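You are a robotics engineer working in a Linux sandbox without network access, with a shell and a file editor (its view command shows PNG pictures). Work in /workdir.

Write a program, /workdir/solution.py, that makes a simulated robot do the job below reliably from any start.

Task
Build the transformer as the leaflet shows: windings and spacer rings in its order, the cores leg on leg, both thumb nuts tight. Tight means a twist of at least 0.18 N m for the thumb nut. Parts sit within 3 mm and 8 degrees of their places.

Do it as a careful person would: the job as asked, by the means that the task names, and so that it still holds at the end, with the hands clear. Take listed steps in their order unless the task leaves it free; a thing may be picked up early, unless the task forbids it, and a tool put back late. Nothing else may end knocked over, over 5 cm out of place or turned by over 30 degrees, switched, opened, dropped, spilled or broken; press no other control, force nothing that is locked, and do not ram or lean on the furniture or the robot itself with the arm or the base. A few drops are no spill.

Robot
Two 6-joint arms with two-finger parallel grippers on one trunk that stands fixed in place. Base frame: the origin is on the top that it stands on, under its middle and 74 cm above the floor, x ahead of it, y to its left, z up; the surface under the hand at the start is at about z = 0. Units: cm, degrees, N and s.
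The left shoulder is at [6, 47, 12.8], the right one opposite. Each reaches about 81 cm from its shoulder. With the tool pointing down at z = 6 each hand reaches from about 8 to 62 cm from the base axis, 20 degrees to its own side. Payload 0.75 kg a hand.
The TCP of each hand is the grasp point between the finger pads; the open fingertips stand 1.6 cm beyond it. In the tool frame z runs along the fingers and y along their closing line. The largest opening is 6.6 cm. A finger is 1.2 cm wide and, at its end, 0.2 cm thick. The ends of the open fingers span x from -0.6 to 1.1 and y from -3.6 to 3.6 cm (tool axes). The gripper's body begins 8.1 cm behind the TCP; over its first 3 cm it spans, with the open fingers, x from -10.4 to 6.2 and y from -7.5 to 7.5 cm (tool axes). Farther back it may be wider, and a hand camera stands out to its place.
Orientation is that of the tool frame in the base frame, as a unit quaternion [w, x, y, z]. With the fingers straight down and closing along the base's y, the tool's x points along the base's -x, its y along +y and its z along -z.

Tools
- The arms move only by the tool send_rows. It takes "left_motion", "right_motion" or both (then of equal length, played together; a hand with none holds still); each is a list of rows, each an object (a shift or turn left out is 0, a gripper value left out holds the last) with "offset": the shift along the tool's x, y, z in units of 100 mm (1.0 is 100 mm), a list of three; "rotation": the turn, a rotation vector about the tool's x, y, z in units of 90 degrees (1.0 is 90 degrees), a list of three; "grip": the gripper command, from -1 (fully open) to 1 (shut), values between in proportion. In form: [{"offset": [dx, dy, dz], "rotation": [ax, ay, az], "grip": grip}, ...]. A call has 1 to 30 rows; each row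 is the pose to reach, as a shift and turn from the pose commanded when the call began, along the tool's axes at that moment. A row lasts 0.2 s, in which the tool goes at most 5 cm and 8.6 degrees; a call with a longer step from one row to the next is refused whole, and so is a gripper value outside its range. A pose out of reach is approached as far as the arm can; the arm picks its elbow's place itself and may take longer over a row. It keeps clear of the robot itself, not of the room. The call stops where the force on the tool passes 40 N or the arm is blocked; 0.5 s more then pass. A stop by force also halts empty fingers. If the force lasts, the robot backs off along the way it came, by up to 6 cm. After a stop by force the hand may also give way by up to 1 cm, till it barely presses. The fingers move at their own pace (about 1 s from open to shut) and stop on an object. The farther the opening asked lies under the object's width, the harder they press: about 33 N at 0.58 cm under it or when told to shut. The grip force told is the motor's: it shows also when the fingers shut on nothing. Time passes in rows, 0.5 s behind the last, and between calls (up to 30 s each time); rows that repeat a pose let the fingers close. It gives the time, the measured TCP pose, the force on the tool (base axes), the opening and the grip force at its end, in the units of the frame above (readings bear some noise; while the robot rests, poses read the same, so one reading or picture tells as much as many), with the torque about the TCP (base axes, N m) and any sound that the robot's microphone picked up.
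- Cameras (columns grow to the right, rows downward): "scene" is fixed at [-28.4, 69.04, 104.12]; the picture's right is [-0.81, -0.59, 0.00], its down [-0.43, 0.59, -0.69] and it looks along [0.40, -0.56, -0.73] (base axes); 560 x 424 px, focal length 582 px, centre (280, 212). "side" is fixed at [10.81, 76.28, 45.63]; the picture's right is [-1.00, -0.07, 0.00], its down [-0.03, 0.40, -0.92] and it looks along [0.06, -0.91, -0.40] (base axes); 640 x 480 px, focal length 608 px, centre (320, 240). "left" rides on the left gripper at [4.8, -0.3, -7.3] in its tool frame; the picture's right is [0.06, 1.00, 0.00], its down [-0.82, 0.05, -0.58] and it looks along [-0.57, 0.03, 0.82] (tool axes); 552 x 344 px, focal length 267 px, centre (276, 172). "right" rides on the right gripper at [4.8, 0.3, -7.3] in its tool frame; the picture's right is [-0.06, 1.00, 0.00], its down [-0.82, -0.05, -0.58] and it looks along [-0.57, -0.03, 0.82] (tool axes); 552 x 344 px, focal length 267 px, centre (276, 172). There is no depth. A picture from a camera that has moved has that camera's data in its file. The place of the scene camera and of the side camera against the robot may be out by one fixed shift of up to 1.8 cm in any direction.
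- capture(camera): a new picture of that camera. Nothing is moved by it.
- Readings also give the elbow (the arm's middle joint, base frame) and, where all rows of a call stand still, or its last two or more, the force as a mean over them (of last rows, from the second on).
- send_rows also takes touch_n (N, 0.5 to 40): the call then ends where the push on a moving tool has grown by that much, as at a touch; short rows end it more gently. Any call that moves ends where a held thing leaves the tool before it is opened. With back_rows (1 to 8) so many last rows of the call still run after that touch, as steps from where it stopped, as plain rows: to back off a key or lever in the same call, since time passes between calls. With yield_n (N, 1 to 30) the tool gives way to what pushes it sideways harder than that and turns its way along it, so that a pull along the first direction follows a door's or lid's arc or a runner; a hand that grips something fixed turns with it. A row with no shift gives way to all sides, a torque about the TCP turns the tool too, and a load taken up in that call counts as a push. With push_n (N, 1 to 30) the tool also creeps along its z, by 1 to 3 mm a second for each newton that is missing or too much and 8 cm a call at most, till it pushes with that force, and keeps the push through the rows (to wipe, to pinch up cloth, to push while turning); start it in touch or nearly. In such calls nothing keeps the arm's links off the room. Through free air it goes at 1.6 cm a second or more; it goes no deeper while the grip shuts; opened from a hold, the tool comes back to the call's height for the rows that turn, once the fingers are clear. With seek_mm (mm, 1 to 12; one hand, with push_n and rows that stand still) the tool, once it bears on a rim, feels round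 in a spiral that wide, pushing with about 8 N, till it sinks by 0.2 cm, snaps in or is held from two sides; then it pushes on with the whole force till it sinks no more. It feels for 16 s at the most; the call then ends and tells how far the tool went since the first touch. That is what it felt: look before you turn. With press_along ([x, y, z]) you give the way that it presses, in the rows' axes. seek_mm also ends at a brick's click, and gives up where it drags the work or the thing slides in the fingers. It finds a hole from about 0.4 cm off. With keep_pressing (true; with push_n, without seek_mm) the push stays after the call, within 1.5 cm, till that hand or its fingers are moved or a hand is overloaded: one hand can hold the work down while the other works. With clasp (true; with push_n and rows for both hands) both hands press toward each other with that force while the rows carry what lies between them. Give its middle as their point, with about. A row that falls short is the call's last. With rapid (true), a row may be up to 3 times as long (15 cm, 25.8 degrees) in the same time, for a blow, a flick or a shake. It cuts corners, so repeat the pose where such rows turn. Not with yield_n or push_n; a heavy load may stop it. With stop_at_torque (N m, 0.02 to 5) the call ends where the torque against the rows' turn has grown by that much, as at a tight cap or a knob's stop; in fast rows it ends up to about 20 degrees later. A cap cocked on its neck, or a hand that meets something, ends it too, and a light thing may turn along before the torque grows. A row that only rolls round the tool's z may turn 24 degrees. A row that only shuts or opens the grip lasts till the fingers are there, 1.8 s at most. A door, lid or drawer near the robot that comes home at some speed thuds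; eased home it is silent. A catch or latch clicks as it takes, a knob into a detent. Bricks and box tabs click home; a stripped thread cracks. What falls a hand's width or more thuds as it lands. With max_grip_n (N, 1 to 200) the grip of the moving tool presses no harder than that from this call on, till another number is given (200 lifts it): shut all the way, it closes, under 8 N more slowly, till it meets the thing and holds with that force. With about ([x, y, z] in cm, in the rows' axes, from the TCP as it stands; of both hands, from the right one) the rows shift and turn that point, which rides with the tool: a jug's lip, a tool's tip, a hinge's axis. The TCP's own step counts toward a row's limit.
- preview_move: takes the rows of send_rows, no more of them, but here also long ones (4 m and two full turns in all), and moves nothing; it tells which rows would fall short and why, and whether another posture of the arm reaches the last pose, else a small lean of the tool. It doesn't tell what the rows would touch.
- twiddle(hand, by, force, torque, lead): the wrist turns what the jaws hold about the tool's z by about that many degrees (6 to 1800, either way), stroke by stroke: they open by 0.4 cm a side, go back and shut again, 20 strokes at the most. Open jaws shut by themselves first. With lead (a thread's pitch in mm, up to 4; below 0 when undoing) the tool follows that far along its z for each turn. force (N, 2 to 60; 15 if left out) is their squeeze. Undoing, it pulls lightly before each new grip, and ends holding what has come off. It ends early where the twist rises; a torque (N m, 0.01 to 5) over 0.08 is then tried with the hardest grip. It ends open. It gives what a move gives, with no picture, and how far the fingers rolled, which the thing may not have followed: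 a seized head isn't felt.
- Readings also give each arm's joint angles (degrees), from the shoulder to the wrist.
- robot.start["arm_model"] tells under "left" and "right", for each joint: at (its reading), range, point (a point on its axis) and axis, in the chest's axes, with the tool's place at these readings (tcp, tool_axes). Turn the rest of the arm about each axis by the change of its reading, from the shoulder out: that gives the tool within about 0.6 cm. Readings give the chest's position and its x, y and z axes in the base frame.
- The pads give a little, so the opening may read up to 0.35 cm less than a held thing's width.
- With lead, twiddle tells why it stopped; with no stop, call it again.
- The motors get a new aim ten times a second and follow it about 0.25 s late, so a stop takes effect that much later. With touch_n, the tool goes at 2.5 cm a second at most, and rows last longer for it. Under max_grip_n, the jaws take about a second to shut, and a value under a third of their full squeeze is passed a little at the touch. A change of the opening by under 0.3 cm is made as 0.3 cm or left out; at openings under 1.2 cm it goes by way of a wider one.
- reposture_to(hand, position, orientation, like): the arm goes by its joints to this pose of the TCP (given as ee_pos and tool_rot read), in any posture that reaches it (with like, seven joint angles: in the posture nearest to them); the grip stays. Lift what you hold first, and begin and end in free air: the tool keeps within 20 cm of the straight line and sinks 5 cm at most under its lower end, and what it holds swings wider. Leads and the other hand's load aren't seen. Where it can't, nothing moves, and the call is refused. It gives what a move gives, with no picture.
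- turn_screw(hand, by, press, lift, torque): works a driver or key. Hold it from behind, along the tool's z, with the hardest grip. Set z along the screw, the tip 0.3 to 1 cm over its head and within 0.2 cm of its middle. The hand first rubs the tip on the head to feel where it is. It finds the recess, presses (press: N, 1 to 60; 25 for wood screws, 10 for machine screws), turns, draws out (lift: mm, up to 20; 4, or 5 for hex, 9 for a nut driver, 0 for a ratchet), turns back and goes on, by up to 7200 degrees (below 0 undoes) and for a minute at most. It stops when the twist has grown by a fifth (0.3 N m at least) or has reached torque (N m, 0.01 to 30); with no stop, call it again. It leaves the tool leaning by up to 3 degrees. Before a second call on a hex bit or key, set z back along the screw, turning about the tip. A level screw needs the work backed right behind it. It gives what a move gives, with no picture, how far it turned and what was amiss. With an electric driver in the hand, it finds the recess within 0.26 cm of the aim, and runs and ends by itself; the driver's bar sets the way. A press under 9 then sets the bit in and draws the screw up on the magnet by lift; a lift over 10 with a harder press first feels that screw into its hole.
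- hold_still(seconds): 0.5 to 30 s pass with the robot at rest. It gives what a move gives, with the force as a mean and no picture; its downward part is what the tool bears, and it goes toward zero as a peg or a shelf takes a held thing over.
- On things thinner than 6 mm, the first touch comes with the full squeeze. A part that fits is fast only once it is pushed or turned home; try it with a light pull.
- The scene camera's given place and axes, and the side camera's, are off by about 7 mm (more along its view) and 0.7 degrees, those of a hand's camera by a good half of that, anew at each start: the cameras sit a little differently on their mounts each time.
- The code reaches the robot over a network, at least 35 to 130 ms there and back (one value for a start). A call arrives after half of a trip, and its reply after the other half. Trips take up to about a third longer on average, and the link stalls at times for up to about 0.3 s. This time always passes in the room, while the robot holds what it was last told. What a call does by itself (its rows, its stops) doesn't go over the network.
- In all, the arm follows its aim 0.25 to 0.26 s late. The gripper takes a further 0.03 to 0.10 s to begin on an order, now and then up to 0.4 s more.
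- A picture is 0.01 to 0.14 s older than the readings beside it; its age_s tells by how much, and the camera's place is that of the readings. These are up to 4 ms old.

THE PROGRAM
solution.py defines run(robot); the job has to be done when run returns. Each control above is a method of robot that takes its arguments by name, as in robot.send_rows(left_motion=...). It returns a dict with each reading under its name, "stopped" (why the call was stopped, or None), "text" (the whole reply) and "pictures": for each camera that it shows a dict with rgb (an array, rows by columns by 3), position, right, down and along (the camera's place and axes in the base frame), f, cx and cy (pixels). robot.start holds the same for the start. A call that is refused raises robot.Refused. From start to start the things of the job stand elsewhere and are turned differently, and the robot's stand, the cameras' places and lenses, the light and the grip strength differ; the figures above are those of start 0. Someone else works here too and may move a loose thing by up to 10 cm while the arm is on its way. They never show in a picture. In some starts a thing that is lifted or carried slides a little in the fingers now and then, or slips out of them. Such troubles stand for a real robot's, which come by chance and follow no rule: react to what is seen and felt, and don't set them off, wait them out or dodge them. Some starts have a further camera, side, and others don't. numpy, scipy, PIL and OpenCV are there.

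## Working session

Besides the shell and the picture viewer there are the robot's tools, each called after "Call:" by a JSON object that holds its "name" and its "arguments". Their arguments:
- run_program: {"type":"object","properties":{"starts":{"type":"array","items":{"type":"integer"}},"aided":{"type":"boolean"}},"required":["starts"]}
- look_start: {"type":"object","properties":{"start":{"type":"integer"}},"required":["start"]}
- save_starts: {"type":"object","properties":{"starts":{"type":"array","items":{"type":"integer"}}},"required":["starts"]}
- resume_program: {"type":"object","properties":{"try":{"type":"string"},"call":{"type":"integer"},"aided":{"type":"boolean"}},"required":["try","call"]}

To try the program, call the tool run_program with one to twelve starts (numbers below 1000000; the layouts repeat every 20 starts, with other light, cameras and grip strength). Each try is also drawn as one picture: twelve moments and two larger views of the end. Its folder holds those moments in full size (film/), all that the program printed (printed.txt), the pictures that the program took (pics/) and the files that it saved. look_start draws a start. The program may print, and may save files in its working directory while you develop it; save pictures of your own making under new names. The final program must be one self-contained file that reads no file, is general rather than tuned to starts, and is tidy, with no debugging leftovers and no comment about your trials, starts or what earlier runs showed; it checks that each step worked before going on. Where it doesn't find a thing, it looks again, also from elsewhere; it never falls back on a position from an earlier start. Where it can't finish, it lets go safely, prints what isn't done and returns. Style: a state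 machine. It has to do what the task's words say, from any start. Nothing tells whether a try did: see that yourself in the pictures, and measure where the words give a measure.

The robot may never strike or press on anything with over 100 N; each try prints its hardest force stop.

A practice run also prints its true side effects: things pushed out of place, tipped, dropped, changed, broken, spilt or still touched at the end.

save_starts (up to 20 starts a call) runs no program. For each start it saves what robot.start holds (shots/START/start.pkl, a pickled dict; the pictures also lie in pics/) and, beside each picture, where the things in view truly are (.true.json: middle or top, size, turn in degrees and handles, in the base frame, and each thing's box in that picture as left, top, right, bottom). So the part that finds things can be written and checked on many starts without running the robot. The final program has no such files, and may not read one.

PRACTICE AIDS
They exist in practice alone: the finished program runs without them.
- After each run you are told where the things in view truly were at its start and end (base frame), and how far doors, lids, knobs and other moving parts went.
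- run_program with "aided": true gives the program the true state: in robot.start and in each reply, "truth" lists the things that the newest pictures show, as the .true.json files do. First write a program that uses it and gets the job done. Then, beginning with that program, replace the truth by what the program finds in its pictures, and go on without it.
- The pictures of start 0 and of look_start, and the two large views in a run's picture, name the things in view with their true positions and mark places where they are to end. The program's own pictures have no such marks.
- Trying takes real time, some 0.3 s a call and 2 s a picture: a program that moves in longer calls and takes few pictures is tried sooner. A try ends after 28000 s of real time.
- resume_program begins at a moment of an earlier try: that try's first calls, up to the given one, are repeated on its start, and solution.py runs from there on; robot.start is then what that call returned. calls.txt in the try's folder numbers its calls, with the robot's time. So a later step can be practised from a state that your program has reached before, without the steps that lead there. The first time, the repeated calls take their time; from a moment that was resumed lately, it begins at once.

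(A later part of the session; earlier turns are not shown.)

```bash
cd /workdir && ls && wc -l src/*.py && cat src/h_plan.py
```

```text
build.py
dev
pics
runs
shots
solution.py
src
src_bak3
src_bak4
start0
   120 src/a_geom.py
   281 src/b_arm.py
   198 src/c_shapes.py
   235 src/d_eye.py
    58 src/e_calib.py
   144 src/f_find.py
   165 src/g_bench.py
    91 src/g_lost.py
   314 src/h_plan.py
   654 src/i_job.py
    76 src/z_dev.py
  2336 total


# ---------------------------------------------------------------- planning grasps

LOOK_BACK = 6.0
# How wide a part is in the fingers, how far over its foot their tips take it and may come once it is
# seated, how high its foot is over the bench where it first meets its guide, and from how many degrees
# it falls back on its foot.
Hold = collections.namedtuple('Hold', 'width tip lowest entry topple')
HOLDS = {LOWER_CORE: Hold(2.16, 1.5, 0.5, POCKET_TOP, 20), FORMER: Hold(2.72, 2.6, FLANGE, 3.76, 25),
         COPPER: Hold(4.2, 0.35, 0, 6.0, 50), TAPED: Hold(4.2, 0.25, 0, 6.0, 50), RED: Hold(4.2, 0.1, 0, 6.0, 50),
         SPACER: Hold(4.2, -0.15, 0, 6.0, 50), UPPER_CORE: Hold(2.19, 2.38, 2.1, 5.88, 12),
         BAR: Hold(1.96, 0.25, 0, STUD_TOP, 12), NUT: Hold(2.5, 0.4, 0, STUD_TOP, 12),
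         POCKET: Hold(3.04, 0.08, 0, STUD_TOP, 0)}
GENTLE = (0, -10, 10, -20, 20, -30, 30)
STEEP = tuple(side * pitch for pitch in (38, 45, 52, 60, 75, 90, 105, 128, 135, 142) for side in (-1, 1)) + (180,)
# Turn takes the thing's frame to one in which it looks the same, and hold is the tool in that frame.
Grip = collections.namedtuple('Grip', 'cost arm turn hold width opening')
Plan = collections.namedtuple('Plan', 'cost grip landing direct')
NO_PLAN = Plan(math.inf, None, None, False)


def cheapest(options, default=NO_PLAN):
    return min([default, *options], key=lambda option: option.cost)


def seats():
    """Where the foot of each part of the leaflet belongs, in the base's frame."""
    heights = [PLATE_TOP, PLATE_TOP + YOKE, PLATE_TOP + YOKE + FLANGE]
    for shape in LEAFLET_ORDER[2:6]:
        heights.append(heights[-1] + shape.height)
    heights += [PLATE_TOP + LOWER_CORE.height, PILLAR_TOP]
    return ([pose(p=(0, 0, z)) for z in heights]
            + [pose(p=(x, 0, PILLAR_TOP + BAR.height)) for x in (-STUD_X, STUD_X)])


@functools.lru_cache(None)
def grasp(shape, pitch, lengthwise=False):
    """The tool in the frame of a part, pitched by so many degrees; the fingers close along the part's y or x."""
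    T = hand_pose((0, 0, 0), lengthwise * math.pi / 2, pitch * DEG)
    pad = (0.0 if shape is NUT and not pitch else TIP_X, 0, TIP_Z - 0.3)
    return shifted(T, (shape.middle if lengthwise else UP * (HOLDS[shape].tip + 0.3)) - T[:3, :3] @ pad)


def pitch_of(hold):
    return math.atan2(hold[2, 0], -hold[2, 2])


@functools.lru_cache(None)
def hand_points(opening):
    """Points on the gripper's skin, in the tool's frame."""
    points = []
    for back in (0, 0.7, 1.5, 2.5, 3.7, 5, 6.5, 8, 9.7):
        xs = np.linspace(-0.15 - 0.36 * back, 0.85 + 0.22 * back, 2 + int(back / 2))
        ys = [side * (opening / 2 + out) for side in (-1, 1) for out in (0, 0.2 + 0.42 * back)]
        points += itertools.product(xs, ys, [TIP_Z - back])
    points += itertools.product(np.linspace(-10.4, 6.2, 17), np.linspace(-7.5, 7.5, 16), [-8.1])
    points += itertools.product(np.linspace(-10.4, 6.2, 9), np.linspace(-7.5, 7.5, 8), [-11.1])
    points += itertools.product((3.5, 5, 6.5), (-2, -1, 0, 1, 2), [-6.8])
    points += itertools.product((-6, 0, 6), (-5, 0, 5), [-16, -22])
    return np.array(points)


def tip_height(tool):
    """The height of the fingertips' lowest corner."""
    return apply(tool, [(-0.15, 0, TIP_Z), (0.85, 0, TIP_Z)])[:, 2].min()


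def body_points(shape):
    box = np.array(list(itertools.product(np.linspace(-1, 1, 9) * shape.length, np.linspace(-1, 1, 5) * shape.width,
                                          (0, shape.height))))
    return box[shape.outside(box[:, 0], box[:, 1]) < 0.3]


def turns_of(thing):
    """The turns of a thing's frame that leave it looking the same, and the ribs of the rest clear of the fingers."""
    shape = thing.shape
    spins = (0, -12, 12, -24, 24, 180, 168, 192, 156, 204) if thing.on_rest else range(0, 360, 15 if shape.is_round else 180)
    overs = [np.eye(4)] + [shape.over] * (shape.reversible and lean(thing.place) > 45 * DEG)
    return [over @ pose(rot_z(spin * DEG)) for over in overs for spin in spins]


def strain(arm, poses):
    """0 where the arm takes all these poses with ease, up to 1 near its limits, and infinite beyond."""
    if not all(arm.reaches(T, elbow=18 * DEG) for T in poses):
        return math.inf
    return float(not all(arm.reaches(T, elbow=35 * DEG, margin=18 * DEG) for T in poses))


def backed(T, by):
    return T @ pose(p=(0, 0, -by))


def reach_cost(bench, arm, T, opening):
    """Cost of bringing the open fingers to a pose near the bench, and of looking at it from farther back."""
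    cost = strain(arm, [T, backed(T, LOOK_BACK)])
    if cost < math.inf:
        points = apply(T, hand_points(opening))
        if points[hand_points(opening)[:, 2] < -6.5, 2].min() < 0.9 or points[:, 2].min() < -0.1:
            return math.inf
        cost += 2 * bench.risk(points) + bench.risk(apply(backed(T, LOOK_BACK), hand_points(6.6)))
        cost += 0.05 * abs(arm.joints_for(T)[5])
    return cost


def grips(bench, arms, thing, pitches):
    """The best way to take a thing for each hand and each pitch."""
    shape, found = thing.shape, []
    support = -math.inf if thing.on_rest else shape.lowest(thing.place)
    ways = [False] + [True] * (shape in CORES and tilt_of(thing.place) > 25 * DEG)
    turns = [(turn, thing.place @ turn) for turn in turns_of(thing)]
    for pitch, lengthwise in itertools.product(pitches, ways):
        width, options = 2 * shape.length if lengthwise else HOLDS[shape].width, []
        for turn, place in turns:
            T = place @ grasp(shape, pitch, lengthwise)
            rise = max(0.0, support + 0.08 + 0.2 * math.sin(lean(T)) - tip_height(T))
            if tilt_of(T) < 130 * DEG or abs(T[2, 1]) > 0.45 or rise > 0.62:
                continue
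            T = shifted(T, UP * rise)
            toll = 4 * abs(T[2, 1]) + rise + (lean(T) / (32 * DEG)) ** 2 + abs(wrap(yaw_of(turn), math.pi)) * thing.on_rest
            for arm in arms:
                for play, extra in ((2.2, 0), (1.0, 1.2)):
                    opening = min(6.6, round(width + play, 1))
                    options.append(Grip(toll + extra + reach_cost(bench, arm, T, opening), arm, turn, inv(place) @ T, width, opening))
                    if options[-1].cost < toll + 1.2:
                        break
        found += [cheapest([grip for grip in options if grip.arm is arm]) for arm in arms]
    return sorted([grip for grip in found if grip.cost < math.inf], key=lambda grip: grip.cost)


def landing_cost(bench, arm, hold, landing, entry):
    """Cost of lowering a part from the height entry to the pose landing on the base."""
    cost = strain(arm, [landing @ hold, at_height(landing, entry + 1) @ hold])
    if cost < math.inf:
        points = apply(landing @ hold, hand_points(6.6))
        wrist = points[hand_points(6.6)[:, 2] < -6.5]
        cost += 2 * bench.risk(points[~bench.over_base[cells(points)]]) + 0.05 * abs(arm.joints_for(landing @ hold)[5])
        cost += 3 * (bench.over_studs[cells(wrist)] & (wrist[:, 2] < STUD_TOP + 0.5)).any()
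    return cost


def direct_plan(bench, shape, options, seat):
    """The best of these grips for taking a part straight to its seat."""
    skews = range(-90, 90, 15) if shape is NUT else (0, -20, 20, -35, 35) if shape.is_round else (0,)
    landings = [(abs(skew) / 25 * (shape is not NUT), seat @ pose(rot_z((half + skew) * DEG)))
                for skew in skews for half in (0, 180)]
    best = NO_PLAN
    for grip in options:
        cost = grip.cost + (pitch_of(grip.hold) / (20 * DEG)) ** 2
        if cost < best.cost and grip.width == HOLDS[shape].width and tilt_of(grip.hold) > (177 if shape is NUT else 148) * DEG:
            best = cheapest([Plan(cost + toll + landing_cost(bench, grip.arm, grip.hold, T, HOLDS[shape].entry), grip, T, True)
                             for toll, T in landings], best)
    return best


def quarters(shape, place):
    """How many quarter turns a part is from standing upright."""
    return round((lean(place) if shape.reversible else tilt_of(place)) / (90 * DEG))


def onward_cost(bench, arms, thing, seat):
    """What it costs to go on from where a thing lies: to its seat, or else by a quarter turn towards upright."""
    turns = quarters(thing.shape, thing.place)
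    if not turns:
        return direct_plan(bench, thing.shape, grips(bench, arms, thing, (0,) if thing.shape is NUT else GENTLE), seat).cost
    pitches = [side * (90 * turns - pitch) for pitch in (45, 38) for side in (-1, 1)]
    return 8 * turns + cheapest(grips(bench, arms, thing, pitches)).cost


def lies(shape, grip):
    """How a part can be turned about the closing line when it is let go, how it then comes to rest, and the cost."""
    falls = [(fall, 0, fall / 15) for fall in (0, 6, 12, 20, 35, 50) if fall <= HOLDS[shape].topple]
    if shape.is_round or grip.width > HOLDS[shape].width:
        side = 100 if shape is FORMER else 90
        falls += [(side, side, 0), (side + 7, side, 0.5), (180, 180, 0)]
    return [(way * lie * DEG, way * rest * DEG, cost) for lie, rest, cost in falls for way in (1, -1)[:1 + (lie % 180 > 0)]]


def relay_plan(bench, arms, thing, options, seat):
    """A way to put a thing down on bare bench, upright or nearer to it, from where it can be taken on."""
    shape, best = thing.shape, NO_PLAN
    room = cv2.distanceTransform((bench.heights == 0).astype(np.uint8), cv2.DIST_L2, 5) * CELL
    spots = GRID[::15, ::15][room[::15, ::15] > shape.length + 2.8]
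    spots = sorted(spots, key=lambda p: flat(p - (22, 0)) + 0.3 * flat(p - seat[:2, 3]) + 0.2 * flat(p - thing.place[:2, 3]))
    moves = [(grip.cost + cost + (pitch / 32) ** 2, grip, lie, rest) for grip in options for lie, rest, cost in lies(shape, grip)
             for pitch in [wrap(lie + pitch_of(grip.hold)) / DEG] if -41 < pitch * BODY_SIDE < 48]
    moves.sort(key=lambda move: move[0] + 8 * abs(move[3]) / (90 * DEG))

    def lying(spot, yaw, lie, grip):
        place = pose(rot_z(yaw) @ rot_y(lie) @ rot_z(yaw_of(grip.hold)).T)
        return shifted(place, np.r_[spot - apply(place, shape.middle)[:2], -shape.lowest(place)])

    for rank, spot in enumerate(spots[:60]):
        onward, toll = {}, 2 + 0.05 * rank
        for (cost, grip, lie, rest), yaw in itertools.product(moves[:8], np.arange(0, 360, 45) * DEG):
            if cost + toll + 8 * abs(rest) / (90 * DEG) < best.cost - 0.3:
                landing, moved = lying(spot, yaw, lie, grip), Thing(shape, lying(spot, yaw, rest, grip))
                T = landing @ grip.hold
                cost += toll + reach_cost(bench, grip.arm, shifted(T, UP * max(0.0, 0.1 - tip_height(T))), grip.opening)
                if cost < best.cost:
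                    key = tuple(moved.place[:3, 2 * shape.is_round:3].round(1).flat)
                    if key not in onward:
                        onward[key] = onward_cost(bench, arms, moved, seat)
                    best = cheapest([Plan(cost + onward[key], grip, landing, False)], best)
    return best


def best_plan(bench, arms, thing, seat):
    upright = tilt_of(thing.place) < 5 * DEG
    options = grips(bench, arms, thing, GENTLE if upright else GENTLE + STEEP)
    plan = direct_plan(bench, thing.shape, options, seat)
    if plan.cost < 3.5:
        return plan
    if upright:
        options += grips(bench, arms, thing, STEEP[:4])
    return cheapest([relay_plan(bench, arms, thing, options, seat)], plan)


def reach_studs(arms, base, elbow):
    tops = [hand_pose(apply(base, (x, 0, STUD_TOP + 3.2))) for x in (-STUD_X, STUD_X)]
    return all(any(arm.reaches(T, elbow=elbow * DEG) for arm in arms) for T in tops)


def slide_plan(bench, arms, base, leeway):
    """A way to slide the base by its pocket, at most leeway far, till an upright hand reaches both studs."""
    options = []
    for length, angle in itertools.product(np.arange(leeway, 0.9, -0.8), np.arange(0, 360, 15) * DEG):
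        moved = shifted(base, (length * math.cos(angle), length * math.sin(angle), 0))
        swept = (footprint(BASE, moved) < 0.4) & ~bench.over_base
        if reach_studs(arms, moved, 22) and bench.floor[swept].all():
            cramped = sum(not reach_studs(arms, moved, elbow) for elbow in (27, 32, 37))
            options.append((cramped + 0.3 * length + 0.1 * np.count_nonzero(bench.heights[swept]), moved))
    if not options:
        return NO_PLAN
    moved, width = min(options, key=lambda option: option[0])[1], HOLDS[POCKET].width
    return cheapest(Plan((pitch / 17) ** 2 + sum(landing_cost(bench, arm, hold, T @ turn, STUD_TOP) for T in (base, moved)),
                         Grip(0, arm, turn, hold, width, width + 2.2), moved, False)
                    for arm, pitch, half in itertools.product(arms, GENTLE[:5], (0, math.pi))
                    for turn, hold in [(pose(rot_z(half), UP * PLATE_TOP), grasp(POCKET, pitch))])


# ---------------------------------------------------------------- planning ways

HIGH, LOW, HEADROOM = 10.8, 2.5, 1.3


def leaned(arm, T):
    """T, leaning as little as will bring it within reach."""
    outward = T[:3, 3] - arm.chain.shoulder
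    axis = np.cross(outward, UP) / flat(outward)
    for angle in (0, 2, 4, 6, 9, 13, 20, 28, -8, -16):
        U = pose(rot(axis * angle * DEG) @ T[:3, :3], T[:3, 3])
        if arm.reaches(U, elbow=20 * DEG):
            return U
    return T


def cleared(bench, T, points, floor):
    """T at the least height at which these points of the tool are above floor and well over everything."""
    points, far = apply(T, points), points[:, 2] < -3
    tops = np.where(far, bench.loose[cells(points)], bench.near[cells(points)])
    return shifted(T, UP * (np.maximum(tops + HEADROOM, floor) - points[:, 2]).max())


def way(bench, arm, goal, points, floor):
    """Poses that lead up, across and down to goal, with these points of the tool clear of everything.

    The way keeps as near to the height floor as it can, and goes round what is tall where that is short.
    """
    start, side, options = arm.tool, arm.chain.sign, []
    hubs = [hand_pose((x, side * y, 0), yaw) for x, y in ((24, 20), (28, 30), (22, 8)) for yaw in (yaw_of(start), yaw_of(goal))]
    hubs += [shifted(goal, rot_z(yaw_of(goal)) @ (0, aside, 0)) for aside in (-7.5, 7.5)]
    for corners in [(start, goal)] + [(start, hub, goal) for hub in hubs]:
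        legs = [[a] + arm.line(a, b, 1.8, 6 * DEG) for a, b in zip(corners, corners[1:])]
        path = [cleared(bench, T, points, floor) for leg in legs for T in leg]
        along = np.cumsum([0] + [apart(A, B) + 0.3 for A, B in zip(path, path[1:])])
        heights = np.array([T[2, 3] for T in path])
        if heights.max() > max(start[2, 3], goal[2, 3], floor + 14) + 3:
            continue
        slopes = [start[2, 3] - along, goal[2, 3] - (along[-1] - along)]
        slopes += [z - 1.5 * np.maximum(np.abs(along - at) - 2.2, 0) for at, z in zip(along, heights)]
        path = [leaned(arm, at_height(T, z)) for T, z in zip(path, np.max(slopes, axis=0))]
        unfit = sum(not arm.chain.allows(arm.joints_for(T), elbow=15 * DEG, margin=3 * DEG) for T in path[2:])
        lows = np.array([apply(T, points)[:, 2].min() for T in path])
        options.append((np.diff(along) @ (2 + lows[1:] - floor) + 500 * unfit, unfit, path))
    if min(options, key=lambda option: option[0], default=(0, math.inf))[1] > 3:
        raise Trouble('no clear way for the %s hand' % arm.side)
    return min(options, key=lambda option: option[0])[2]


def facing(camera, target, yaw=0.0):
    """The tool pose that puts the camera at one place, with the other in the part of its picture that is free."""
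    direction = np.subtract(target, camera) / np.linalg.norm(np.subtract(target, camera))
    axis = np.cross(-UP, direction)
    tilt = rot(axis / (np.linalg.norm(axis) + 1e-9) * math.acos(-direction[2]))
    R = tilt @ hand_pose((0, 0, 0), yaw, 13 * DEG)[:3, :3]
    return pose(R, camera - R @ (4.8, 0, -7.3))


def outlooks(bench, arm, target, manners, height):
    """Tool poses that show target: each turned, drawn back and aside, and aimed beyond it as its manner says."""
    outward = (target - arm.chain.shoulder) * (1, 1, 0) / flat(target - arm.chain.shoulder)
    places = np.array(list(itertools.product(np.arange(-20, 44, 4), np.arange(-12, 13, 4), np.arange(height, 29, 3))))
    for turn, back, aside, beyond in manners:
        for at in sorted(places, key=lambda at: np.abs(at - (back, aside, height)) @ (1, 1.1, 1))[:150]:
            T = facing(target + at @ [-outward, np.cross(UP, outward), UP], target + outward * beyond,
                       math.atan2(outward[1], outward[0]) + turn * DEG)
            if strain(arm, [T]) == 0 and bench.risk(apply(shifted(T, -2 * UP), hand_points(6.6))) == 0:
                yield T
                break


def parking(arm):
    return hand_pose((34, 40 * arm.chain.sign, 26))
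```

```bash
cd /workdir && cat src/i_job.py
```

```text
# ---------------------------------------------------------------- the job

GRIP_FORCE, HARDEST = 24, 200
SURVEY = ((30, 52), (28, 44), (26, 36), (24, 28), (22, 20), (21, 12), (20, 4))
LANES = ((15, -24), (22, -16), (8, -30))
ALL_ROUND = ((-130, 8, 0, 0), (-65, -4, 0, 0), (0, 16, 0, 0), (65, -4, 0, 0), (130, 8, 0, 0))
SWEEP = ((0, 4, 0, 0), (0, 8, -4, -9), (0, 0, 4, 9))
CLOSE_UP = ((0, 8, 0, 0), (-40, -4, 8, 0), (40, -4, -8, 0))
LEEWAY = 4.0
TIGHT, AMPLE, ROLL_FRICTION = 0.18, 0.28, 0.04
FREE_RUN = 4.6 * 360 * DEG


class Job:
    """The state machine. Each state does one step, checks it and returns the state that comes next.

    A state that finds its step undone raises Trouble; recover then takes over.
    """

    def __init__(self, robot):
        self.arms = [Arm(robot, 'left'), Arm(robot, 'right')]
        self.calibration = Calibration(self.arms)
        self.views, self.things, self.built, self.decoys, self.slack = [], [], [], [], []
        self.bench = self.base = self.seen_base = self.thing = self.plan = self.held = None
        self.base_lost = self.released = self.snug = False
        self.overviews = self.troubles = self.tries = 0
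        self.leeway, self.rolled, self.twists = LEEWAY, 0.0, []

    # ------------------------------------------------------------ what all states share

    @property
    def arm(self):
        return self.plan.grip.arm

    @property
    def shape(self):
        return LEAFLET_ORDER[len(self.built)]

    @property
    def foot(self):
        return self.held[:3, 3]

    @property
    def holding(self):
        return self.held is not None and self.arm.width > self.plan.grip.width - 0.6

    @property
    def seat(self):
        """Where the next part belongs, in the base's frame: around the part that guides it."""
        seat = seats()[len(self.built)]
        if 0 < len(self.built) < LEAFLET_ORDER.index(BAR):
            guide = self.built[min(1, len(self.built) - 1)][1]
            seat = pose(self.built[0][1][:3, :3], (*guide[:2, 3], seat[2, 3]))
        return seat

    def scene(self, without):
        """All known shapes with their poses, but for one thing."""
        return ([(BASE, self.base)] + [(shape, self.base @ at) for shape, at in self.built]
                + [(thing.shape, thing.place) for thing in self.things if thing is not without])

    def map_without(self, thing):
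        self.bench.raise_map(self.base, self.scene(thing), [arm.chain.shoulder for arm in self.arms])

    def travel(self, arm, goal):
        """Takes a hand to goal by a clear way, after the other one has made room. A part is carried low and slowly."""
        for other in self.arms:
            if other is not arm and apart(other.tool, parking(other)) > 3:
                other.move(*way(self.bench, other, parking(other), hand_points(6.6), HIGH)[::2], parking(other), step=4)
        points = hand_points(round(arm.width))
        if self.held is None:
            path = way(self.bench, arm, goal, points, HIGH)
            arm.move(path[0], *path[:-1:2], path[-1], path[-1], goal, step=4)
        else:
            path = way(self.bench, arm, goal, np.vstack([points, apply(self.held, body_points(self.thing.shape))]), LOW)
            arm.move(path[0], *path, path[-1], goal, step=2.4)

    def rise(self, z=12.5):
        """Lifts the hand straight out of whatever it stands in."""
        arm = self.arm
        if arm.tool[2, 3] < z - 0.5:
            heights = sorted({min(arm.tool[2, 3] + 2, z), z})
            arm.move(*[leaned(arm, at_height(arm.tool, height)) for height in heights], step=1.2)

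    def look(self):
        return self.arm.look().hide_fingers()

    def measure_held(self, view):
        """Finds how the part sits in the fingers; it may have slid, or swung about their closing line."""
        mount, shape = self.arm.mount, self.thing.shape
        fit = view.fit(shape, inv(mount) @ self.held, info(0.2, 0.05, 0.15, 0.8, 2, 2))
        if fit.support < 0.8:
            swings = (-8, 8, -16, 16, -25, 25, 0)
            starts = [inv(mount) @ pose(p=TIPS) @ pose(rot_y(a * DEG)) @ pose(p=-TIPS) @ self.held for a in swings]
            fits = [view.fit(shape, T, info(0.3, 0.1, 0.3, 2, 5, 3)) for T in view.slide(shape, starts, 16)[:5]]
            fit = max([fit] + fits, key=lambda f: f.support - 0.04 * (f is not fit) - 0.25 * lean(inv(fit.pose) @ f.pose))
        say(' held %.2f %.0f' % (fit.support, fit.amount), untwist(inv(self.held) @ mount @ fit.pose) / [1, 1, 1, DEG, DEG, DEG])  #DEV
        note('held', view, [(shape, fit.pose)])  #DEV
        if fit.support < 0.55:
            raise Trouble('the %s does not sit in the fingers' % shape.name)
        self.held = mount @ fit.pose
        swing = lean(self.plan.grip.hold @ self.held)
        if swing > (5 if shape is NUT else 14) * DEG and self.plan.direct:
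            raise Trouble('the %s hangs askew in the fingers' % shape.name)

    def sight_base(self, view, guesses, reach, more=()):
        body = Assembly([(BASE, np.eye(4)), *self.built, *more])
        others = [] if self.held is None else [(self.thing.shape, inv(view.arm.mount) @ self.held)]
        sighting = sight_assembly(view, body, guesses, reach, others)
        say(' base %.2f %.0f' % (sighting.fit.support, sighting.fit.amount), untwist(inv(self.base) @ seen_at(sighting)) / [1, 1, 1, DEG, DEG, DEG])  #DEV
        note('base', view, [(body, sighting.fit.pose, others)])  #DEV
        return sighting

    def measure_base(self, view, reach, more=()):
        """Finds the base's pose as this arm sees it."""
        sighting = self.sight_base(view, [shifted(self.base, UP * z) for z in (0, -0.3, 0.3)], reach, more)
        if sighting.score < 0.64:
            self.base_lost = True
            raise Trouble('the base is not where it was')
        self.seen_base = seen_at(sighting)
        self.base = levelled(self.seen_base)

    # ------------------------------------------------------------ looking round

    def overview(self):
        """Each hand in turn takes pictures along a lane high over the bench."""
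        for arm in self.arms:
            arm.move(at_height(arm.tool, max(arm.tool[2, 3], 20)), parking(arm), step=4)
        found = []
        for arm, y in zip(self.arms, LANES[self.overviews % len(LANES)]):
            if arm.width < 6.3:
                arm.grip(6.6)
            views = []
            for x, target in SURVEY:
                arm.move(facing(np.array([x, y, 36.0]), (target, y, 0)), step=4)
                views.append(arm.look())
            arm.move(parking(arm), step=4)
            if arm.bench_colour is None:
                arm.finger_mount = find_mount(views)
                arm.bench_colour = bench_colour([view.hide_fingers() for view in views])
            found += [view.hide_fingers() for view in views]
        self.overviews += 1
        return found

    def survey(self):
        self.views += self.overview()
        found = find_base(self.views)
        if not found:
            raise Trouble('the base is not to be seen')
        self.calibration = Calibration(self.arms)
        self.calibration.new_mark(levelled(seen_at(found[0])))
        for sighting in found:
            self.book_base(sighting)
        return self.calibrate

    def book_base(self, sighting):
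        self.calibration.add(sighting, 0)
        self.calibration.solve(3, 1e4)
        self.base = self.calibration.marks[0]

    def calibrate(self):
        """Each hand looks at the base from all round, which gives away the arm's errors."""
        for arm in sorted(self.arms, key=lambda a: flat(a.chain.shoulder - self.base[:3, 3])):
            self.bench = Bench(self.views)
            self.map_without(None)
            for goal in outlooks(self.bench, arm, self.base[:3, 3] + UP, ALL_ROUND, 28):
                self.travel(arm, goal)
                found = find_base([arm.look().hide_fingers()])
                say('look', arm.side, goal[:3, 3], [round(s.score, 2) for s in found])  #DEV
                for sighting in found[:1]:
                    self.book_base(sighting)
        self.calibration.solve(4)
        return self.stock

    def stock(self):
        self.bench = Bench(self.views)
        for group in take_stock(self.views, LEAFLET_ORDER, [self.base], self.bench):
            thing = standing(group[0])
            mark = self.calibration.new_mark(thing.place)
            for sighting in group:
                if sighting.score > 0.75:
                    self.calibration.add(sighting, mark)
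            self.things.append(thing)
        self.calibration.solve(4)
        self.base = self.calibration.marks[0]
        for thing, place in zip(self.things, self.calibration.marks[1:]):
            thing.place = pose(thing.place[:3, :3], place[:3, 3])
        self.bench = Bench(self.views)
        self.bench.account_for(self.base, self.things)
        say('errors', [a.errors / np.r_[[DEG] * 10, 1, DEG, DEG] for a in self.arms], 'base', self.base[:2, 3], yaw_of(self.base) / DEG)  #DEV
        say([(t.shape.name, t.place[:3, 3].round(1).tolist()) for t in self.things])  #DEV
        return self.choose

    # ------------------------------------------------------------ picking

    def plan_for(self, thing):
        self.map_without(thing)
        return best_plan(self.bench, self.arms, thing, self.base @ self.seat)

    def pair_nuts(self, nuts):
        """Of two nuts, the one for the first stud, such that both come to their studs most easily."""
        costs = np.zeros((2, 2))
        for (i, nut), (j, seat) in itertools.product(enumerate(nuts), enumerate(seats()[-2:])):
            self.map_without(nut)
            costs[i, j] = min(6, onward_cost(self.bench, self.arms, nut, self.base @ seat))
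        return nuts[:1] if costs[0, 0] + costs[1, 1] <= costs[1, 0] + costs[0, 1] else nuts[1:]

    def choose(self):
        """Decides which thing comes next, which hand takes it and how."""
        if len(self.built) == len(LEAFLET_ORDER):
            return self.finish
        if self.base_lost:
            return self.seek_base
        if not self.built and self.leeway > 1 and not reach_studs(self.arms, self.base, 30):
            return self.slide_base
        for thing in self.things:
            thing.take_as(self.shape)
        things = [thing for thing in self.things if thing.shape is self.shape]
        if not things:
            self.thing = None
            return self.search_all
        least = min(quarters(thing.shape, thing.place) for thing in things)
        things = [thing for thing in things if quarters(thing.shape, thing.place) == least]
        if self.shape is NUT and len(things) == 2 and not self.troubles:
            things = self.pair_nuts(things)
        plan, self.thing = min([(self.plan_for(thing), thing) for thing in things], key=lambda option: option[0].cost)
        if plan is NO_PLAN:
            raise Trouble('no hand can get at the %s' % self.shape.name)
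        self.plan, self.released, self.tries = plan, False, 0
        say('PLAN', self.shape.name, self.arm.side, 'cost %.1f pitch %.0f tilt %.0f' % (plan.cost, pitch_of(plan.grip.hold) / DEG, tilt_of(self.thing.place) / DEG), plan.direct, plan.grip.opening, self.thing.middle, plan.landing[:3, 3], '%.0f' % (tilt_of(plan.landing) / DEG))  #DEV
        return self.approach

    def slide_base(self):
        """Draws the base a little nearer, so that an upright hand can work on both its studs."""
        self.map_without(None)
        plan, leeway, self.leeway = slide_plan(self.bench, self.arms, self.base, self.leeway), self.leeway, 0
        if plan is NO_PLAN:
            return self.choose
        self.plan, arm, before, hold = plan, plan.grip.arm, self.base, plan.grip.turn @ plan.grip.hold
        self.travel(arm, leaned(arm, shifted(self.base @ hold, UP * HIGH)))
        self.measure_base(self.look(), 25)
        goal = self.seen_base @ hold
        arm.move(shifted(goal, UP * 6), shifted(goal, UP * 0.5), step=1.0, grip=grip_for(plan.grip.opening))
        arm.settle(goal, TIPS, side=0.1, height=0.08, tilt=1.0, yaw=1.0, tries=6)
        arm.grip(0, GRIP_FORCE)
        start = arm.tool
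        if abs(arm.width - plan.grip.width) < 0.4:
            arm.move(shifted(start, (plan.landing[:3, 3] - before[:3, 3]) * (1, 1, 0)), step=0.4, learn=False)
        self.base = levelled(arm.tool @ inv(start) @ self.base)
        say(' slid', arm.width, self.base[:3, 3] - before[:3, 3])  #DEV
        arm.grip(plan.grip.opening)
        self.rise()
        self.measure_base(self.look(), 25)
        self.leeway = leeway - apart(self.base, before) - 0.5
        self.bench.account_for(self.base, [])
        return self.choose

    def grasp_pose(self):
        return self.thing.place @ self.plan.grip.turn @ self.plan.grip.hold

    def approach(self):
        """Goes to the part and takes a close look at where and how it lies."""
        thing, shape = self.thing, self.thing.shape
        self.map_without(None)
        self.travel(self.arm, backed(self.grasp_pose(), LOOK_BACK))
        if self.arm.width < 6.3:
            self.arm.grip(6.6)
        view = self.look()
        sighting = sight_part(view, shape, thing.place, 8 if shape is BAR else 25, 1.5, view.among(around(thing.middle, shape, self.scene(thing))))
        seen = seen_at(sighting)
        say(' close %.2f %.2f' % (sighting.score, sighting.fit.support), untwist(inv(thing.place) @ seen) / [1, 1, 1, DEG, DEG, DEG])  #DEV
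        note('close', view, [(sighting.shape, sighting.fit.pose)])  #DEV
        if thing.inspected and (sighting.fit.support < 0.55 or sighting.score < 0.25):
            raise Trouble('the %s is not where it was' % shape.name)
        if not thing.inspected and (sighting.fit.support < 0.78 or sighting.score < 0.35):
            return self.inspect
        turn = 0.0 if shape.is_round and lean(thing.place) < 0.1 else rotvec(seen[:3, :3] @ thing.place[:3, :3].T)[2]
        shift = along_sight(view, apply(seen, shape.middle), thing.middle[2]) - thing.middle
        thing.place = shifted(turned(thing.place, rot_z(turn), shape.middle), shift)
        return self.pick

    def pick(self):
        """Closes the fingers on the part and lifts it a little. For a thin part their tips first feel for the bench."""
        arm, thing, grip, goal = self.arm, self.thing, self.plan.grip, self.grasp_pose()
        arm.move(backed(goal, 4), backed(goal, 0.4), step=1.0, grip=grip_for(grip.opening))
        arm.settle(goal, TIPS, side=0.08, height=0.08, tilt=1.0, yaw=0.8, tries=6)
        if thing.middle[2] < 0.3:
            arm.dip(TIPS, -0.15)
        arm.grip(0, GRIP_FORCE)
        say(' pick', arm.miss(goal, TIPS)[:3], 'width', arm.width, 'force', arm.reply[arm.side + '_finger_force'], arm.push)  #DEV
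        if not -0.5 < arm.width - grip.width < 0.15:
            raise Trouble('the fingers missed the %s' % thing.shape.name)
        self.held = inv(arm.tool) @ thing.place @ grip.turn
        self.held[1, 3] -= apply(self.held, thing.shape.middle)[1]
< truncated lines 296-379 >
...tries > 6:
            raise Trouble('the %s does not go in' % self.shape.name)
        self.arm.play([self.arm.swung(self.arm.q, self.foot, HOLDS[self.shape].entry + rise) for rise in (0.4, 0.9, 1.5)], learn=False)
        return self.aim

    def lower(self):
        """Lowers the part till just over its seat, and lets go."""
        arm = self.arm
        goal = self.tool_over(self.seat[2, 3] + 0.1 + max(0.0, HOLDS[self.shape].lowest - tip_height(inv(self.held))))
        if arm.miss(goal, self.foot)[2] < -0.6:
            arm.move(shifted(goal, UP * 0.15), step=0.4, learn=False)
        if -0.7 < arm.miss(goal, self.foot)[2] < -0.15:
            arm.dip(self.foot, apply(goal, self.foot)[2])
        say(' lowered', arm.miss(goal, self.foot) / [1, 1, 1, DEG, DEG, DEG], arm.push)  #DEV
        self.held, self.released = None, True
        arm.grip(min(6.6, self.plan.grip.width + 2.2))
        return self.check

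    def check(self):
        """Looks whether the part sits in its place, and where exactly it and its guide have come to rest."""
        arm, shape = self.arm, self.shape
        self.rise()
        self.map_without(self.thing)
        over = self.base @ pose(rot_z(yaw_of(inv(self.base) @ self.plan.landing)), self.seat[:3, 3])
        self.travel(arm, leaned(arm, at_height(over @ hand_pose((1, 0, 0)), max(12.6, self.seat[2, 3] + 6))))
        view = self.look()
        self.measure_base(view, 20, [(shape, self.seat)])
        base, built = inv(view.camera) @ self.seen_base, self.built + [(shape, self.seat)]
        for k in [len(built) - 1] + [1] * (2 < len(built) <= LEAFLET_ORDER.index(UPPER_CORE)):
            part, at = built[k]
            others = [(BASE, base)] + [(other, base @ T) for j, (other, T) in enumerate(built) if j != k]
            fit = view.fit(part, base @ at, info(0.1, 0.1, 0.1, 1, 1, 2), others, reaches=(4, 2.5, 2))
            off = inv(base @ at) @ fit.pose
            colour = view.mean('plain' if part in (SPACER, BAR) else part.colour, grown(view.covered(part, fit.pose, others), -1))
            say(' check', part.name, '%.2f %.0f col %.2f' % (fit.support, fit.amount, colour), untwist(off) / [1, 1, 1, DEG, DEG, DEG])  #DEV
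            if part is shape and (fit.support < 0.62 or colour < 0.4 or abs(off[2, 3]) > 0.27 or lean(off) > 4 * DEG):
                raise Trouble('the %s is not in its place' % shape.name)
            fit = view.fit(part, base @ at, info(0.1, 0.1, 0.01, 0.1, 0.1, 2), others, reaches=(3.5, 2.5, 2))
            built[k] = (part, levelled(inv(base) @ fit.pose, at[2, 3]))
        return self.tick_off(built)

    def tick_off(self, built):
        if self.shape is NUT and max(self.twists) < TIGHT:
            self.slack.append(max(self.twists))
        self.things.remove(self.thing)
        self.built, self.troubles, self.released, self.thing, self.twists = built, 0, False, None, []
        return self.choose

    # ------------------------------------------------------------ the thumb nuts

    def free_roll(self, sense):
        """How far the wrist can roll, clockwise for a sense of 1, before its range ends or the hand nears something."""
        arm, points, by = self.arm, hand_points(4)[hand_points(4)[:, 2] < -2], 0.0
        allowed = min(1.0, self.bench.risk(apply(arm.tool, points)))
        while (sense * -arm.chain.sign * arm.q[5] + by + 5 * DEG < 165 * DEG
               and self.bench.risk(apply(arm.tool @ pose(rot_z(sense * (by + 5 * DEG))), points)) <= allowed):
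            by += 5 * DEG
        return sense * by

    def start_nut(self):
        """Gives the nut its first turn in the grip that brought it, and looks whether it stayed on the stud."""
        self.arm.roll(min(self.free_roll(1), 150 * DEG), 8, stop_at_torque=0.15)
        off = self.measure_both()
        if off[2, 3] > -0.02 or flat(off[:3, 3]) > 0.18:
            return self.draw_back
        self.thing.place = pose(self.seen_base[:3, :3], apply(self.arm.tool, self.foot))
        self.held, self.released, self.snug, self.tries, self.rolled = None, True, False, 0, 0.0
        return self.regrip

    def reach_nut(self):
        """Brings an upright hand over a nut that sits on its stud but is not yet tight."""
        self.map_without(None)
        width = HOLDS[NUT].width
        options = [Grip(0, arm, np.eye(4), grasp(NUT, 0), width, width + 1.4) for arm in self.arms]
        plan = direct_plan(self.bench, NUT, options, self.base @ self.seat)
        if plan is NO_PLAN:
            raise Trouble('no hand can get at the thumb nut')
        self.plan, self.released, self.snug, self.tries, self.rolled = plan, True, False, 0, FREE_RUN
        self.travel(self.arm, leaned(self.arm, at_height(plan.landing, STUD_TOP + 2) @ plan.grip.hold))
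        return self.regrip

    def regrip(self):
        """Lets go, rolls back, looks at the nut and sets the wrist's axis on it."""
        arm, nut = self.arm, self.thing
        arm.grip(HOLDS[NUT].width + 1.4)
        arm.roll(max(self.free_roll(-1), -70 * DEG) if self.snug else self.free_roll(-1), 22)
        view = self.look()
        fit = view.fit(NUT, view.slide(NUT, [inv(view.camera) @ nut.place], 18)[0], info(0.2, 0.2, 0.2, 1, 1, 2))
        seen = view.camera @ fit.pose
        say(' nut %.2f' % fit.support, seen[:3, 3] - (self.base @ self.seat)[:3, 3], apply(inv(nut.place), seen[:3, 3]), apply(inv(seen) @ arm.tool, (0, 0, TIP_Z))[2].round(2), '%.1f' % (lean(inv(nut.place) @ arm.tool) / DEG))  #DEV
        note('nut', view, [(NUT, fit.pose)])  #DEV
        if fit.support < 0.7 or np.linalg.norm(seen[:3, 3] - nut.place[:3, 3]) > 0.9:
            raise Trouble('the thumb nut is not on its stud')
        nut.place, self.tries = pose(nut.place[:3, :3], seen[:3, 3]), self.tries + 1
        if self.tries > 45 or self.rolled > 4 * FREE_RUN:
            raise Trouble('the thumb nut does not run down its stud')
        goal = nut.place @ pose(rot_z(yaw_of(inv(nut.place) @ arm.tool))) @ grasp(NUT, 0)
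        if arm.tool[2, 3] > goal[2, 3] + 0.8:
            arm.move(shifted(goal, UP * 1.2), shifted(goal, UP * 0.2), step=0.5)
        arm.settle(goal, (0, 0, TIP_Z), side=0.06, height=0.12, tilt=1.0, yaw=5, tries=6)
        return self.tighten if self.snug else self.turn

    def turn(self):
        """One stroke, slow near the end of the thread, and stopped where the nut comes home."""
        arm = self.arm
        arm.grip(0, GRIP_FORCE)
        if abs(arm.width - HOLDS[NUT].width) > 0.3:
            raise Trouble('the fingers missed the thumb nut')
        before, by = arm.q[5], self.free_roll(1)
        self.snug = not arm.roll(by, 20 if self.rolled + by < FREE_RUN else 7, stop_at_torque=0.13) or arm.twist > 0.12
        self.rolled += abs(arm.q[5] - before)
        say(' turned %.0f' % (abs(arm.q[5] - before) / DEG), self.snug, '%.2f' % arm.twist, arm.width)  #DEV
        return self.regrip

    def tighten(self):
        """Creeps on with the hardest grip till the twist is ample or the fingers begin to slip."""
        arm, twists = self.arm, []
        arm.grip(0, HARDEST)
        while len(twists) < 3 or (min(twists[-2:]) < AMPLE and sum(t > TIGHT for t in twists) < 8
                                  and len(twists) < (24 if max(twists[-3:]) > 0.1 else 8)):
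            arm.roll((1.5 if twists and twists[-1] > 0.1 else 3) * DEG, 2)
            twists.append(arm.twist)
        reached = float(np.mean(sorted(twists)[-2:])) - ROLL_FRICTION
        say(' tight %.2f' % reached, np.array(twists), arm.reply[arm.side + '_finger_force'], arm.width)  #DEV
        self.snug = reached > 0.11
        self.twists += [reached] * self.snug
        if not self.snug or reached < TIGHT + 0.04 and len(self.twists) < 4:
            return self.regrip
        arm.grip(HOLDS[NUT].width + 2.2)
        return self.check

    # ------------------------------------------------------------ when a step fails

    def recover(self):
        """Gets the hand clear. A part still in the fingers is put down on the bench."""
        if not self.things and not self.built:
            return self.survey
        if self.holding:
            self.map_without(self.thing)
            grip = self.plan.grip._replace(cost=0, hold=inv(self.held))
            back = Plan(1e6, grip, self.thing.place @ grip.turn, False)
            self.plan = cheapest([back, relay_plan(self.bench, self.arms, self.thing, [grip], self.base @ self.seat)])
            return self.put_down
        if self.held is not None:
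            self.thing.place, self.held = levelled(self.arm.tool @ self.held), None
        elif self.released:
            self.thing.place = self.base @ self.seat
        if self.plan is not None:
            self.arm.grip(max(self.arm.width, self.plan.grip.opening))
            self.rise()
        if self.base_lost:
            return self.seek_base
        if self.thing is None:
            return self.choose
        return self.inspect if self.released else self.search

    def sweep(self, target, manners, height):
        """Pictures of a place, from the arm that is nearer."""
        self.map_without(None)
        arm = min(self.arms, key=lambda a: flat(a.chain.shoulder - target))
        for goal in outlooks(self.bench, arm, target, manners, height):
            self.travel(arm, goal)
            if arm.width < 6.3:
                arm.grip(6.6)
            yield arm.look().hide_fingers()

    def seek_base(self):
        for views in (self.sweep(self.base[:3, 3], SWEEP, 28), None):
            for view in views or self.overview():
                guesses = [guess for _, guess in base_guesses(view)[:2]]
                guesses += [self.base @ pose(rot_z(turn * DEG)) for turn in range(-75, 91, 15)]
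                sighting = self.sight_base(view, guesses, 100, [(self.shape, self.seat)] * self.released)
                if sighting.score > 0.76 and sighting.fit.amount > 120:
                    seen = view.camera @ alike(BASE, sighting.fit, inv(view.camera) @ self.base).pose
                    self.base, self.base_lost = levelled(seen), False
                    self.bench.account_for(self.base, [])
                    if self.released:
                        self.thing.place = self.base @ self.seat
                    return self.inspect if self.released else self.choose
        raise Trouble('the base is not to be found')

    def take_up(self, views, near):
        """Books the next part where these pictures show it; tells whether they do."""
        scene, best = self.scene(self.thing), Location(0.25, None, None)
        self.map_without(self.thing)
        spots = sorted(heaps(views, self.shape, self.bench, scene), key=lambda heap: -heap[0] / (20 + flat(heap[1] - near)))
        for _, spot in [heap for heap in spots if all(flat(heap[1] - decoy) > 2.5 for decoy in self.decoys)][:6]:
            found = locate(views, self.shape, spot, scene)
            say(' heap %.2f' % _, spot, '%.2f' % found.score)  #DEV
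            best = max(best, found, key=lambda location: location.score)
            if best.score > 0.6:
                break
        note_all('search', views, self.shape, best.place, scene)  #DEV
        if best.place is not None:
            self.update(Thing(self.shape, best.place))
        return best.place is not None

    def search(self):
        """Looks for the part around where it was last."""
        near = self.thing.middle * (1, 1, 0)
        return self.inspect if self.take_up(list(self.sweep(near, SWEEP, 28)), near) else self.search_all

    def search_all(self):
        if not self.take_up(self.overview(), self.base[:3, 3] if self.thing is None else self.thing.middle):
            self.troubles, self.decoys = self.troubles + 2, []
            raise Trouble('the %s is not to be found' % self.shape.name)
        return self.inspect

    def inspect(self):
        """Looks at the part from three sides to see how it lies; it may even be in its seat."""
        shape, middle, self.released = self.shape, self.thing.middle, False
        views = list(self.sweep(middle, CLOSE_UP, 19))
        if flat(middle - self.base[:3, 3]) < 11:
            sightings = [s for view in views for s in [self.sight_base(view, [self.base], 15)] if s.score > 0.66]
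            self.base = self.base @ twist(np.mean([untwist(inv(self.base) @ levelled(seen_at(s))) for s in sightings] or [np.zeros(6)], 0))
        found = locate(views, shape, middle, self.scene(self.thing))
        note_all('inspect', views, shape, found.place, self.scene(self.thing))  #DEV
        if found.score < 0.36:
            self.decoys.append(middle)
            raise Trouble('the %s is not where it was' % shape.name)
        on_rest = self.bench.rest[cells(middle)] and not self.bench.over_base[cells(middle)]
        self.update(Thing(shape, found.place, found.sighting.view if on_rest else None))
        self.thing.inspected, self.decoys = True, []
        off = inv(self.base @ self.seat) @ self.thing.place
        say(' lies %.2f' % found.score, self.thing.middle, 'tilt %.0f low %.2f' % (tilt_of(found.place) / DEG, shape.lowest(found.place)), self.thing.on_rest)  #DEV
        if flat(off[:3, 3]) < 0.35 and same_way(shape, off, np.eye(4), 6 * DEG):
            if shape is NUT and not self.twists and off[2, 3] < 1:
                return self.reach_nut
            if abs(off[2, 3]) < 0.28:
                return self.tick_off(self.built + [(shape, self.seat)])
        return self.choose

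    # ------------------------------------------------------------ the end

    def finish(self):
        """Lets go of whatever is held, takes the hands clear and tells what is not done."""
        if self.plan is not None:
            self.held = None
            self.arm.grip(max(self.arm.width, self.plan.grip.opening))
            self.rise()
        for arm in self.arms:
            arm.move(leaned(arm, at_height(arm.tool, max(arm.tool[2, 3], 16))), parking(arm))
        return None

    def report(self):
        missing = [shape.name for shape in LEAFLET_ORDER[len(self.built):]]
        if missing:
            print('Not in place:', ', '.join(missing))
        for twist_reached in self.slack:
            print('Not tight: a thumb nut took only %.2f N m' % twist_reached)
        if not missing and not self.slack:
            print('The transformer is built.')


PATIENCE = 12


def run(robot):
    job = Job(robot)  #FINAL
    state = job.survey  #FINAL
    job, state = resumed(robot, None, None)  #DEV
    while state:
        snapshot(job, state)  #DEV
        try:
            state = state()
        except (Trouble, robot.Refused) as trouble:
            say('TROUBLE', trouble)  #DEV
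            job.troubles += 1
            if state == job.finish:
                break
            if job.troubles > PATIENCE + 2 or job.troubles > PATIENCE and not job.holding:
                print('Giving up:', trouble)
                state = job.finish
            else:
                state = job.recover
    job.report()
```

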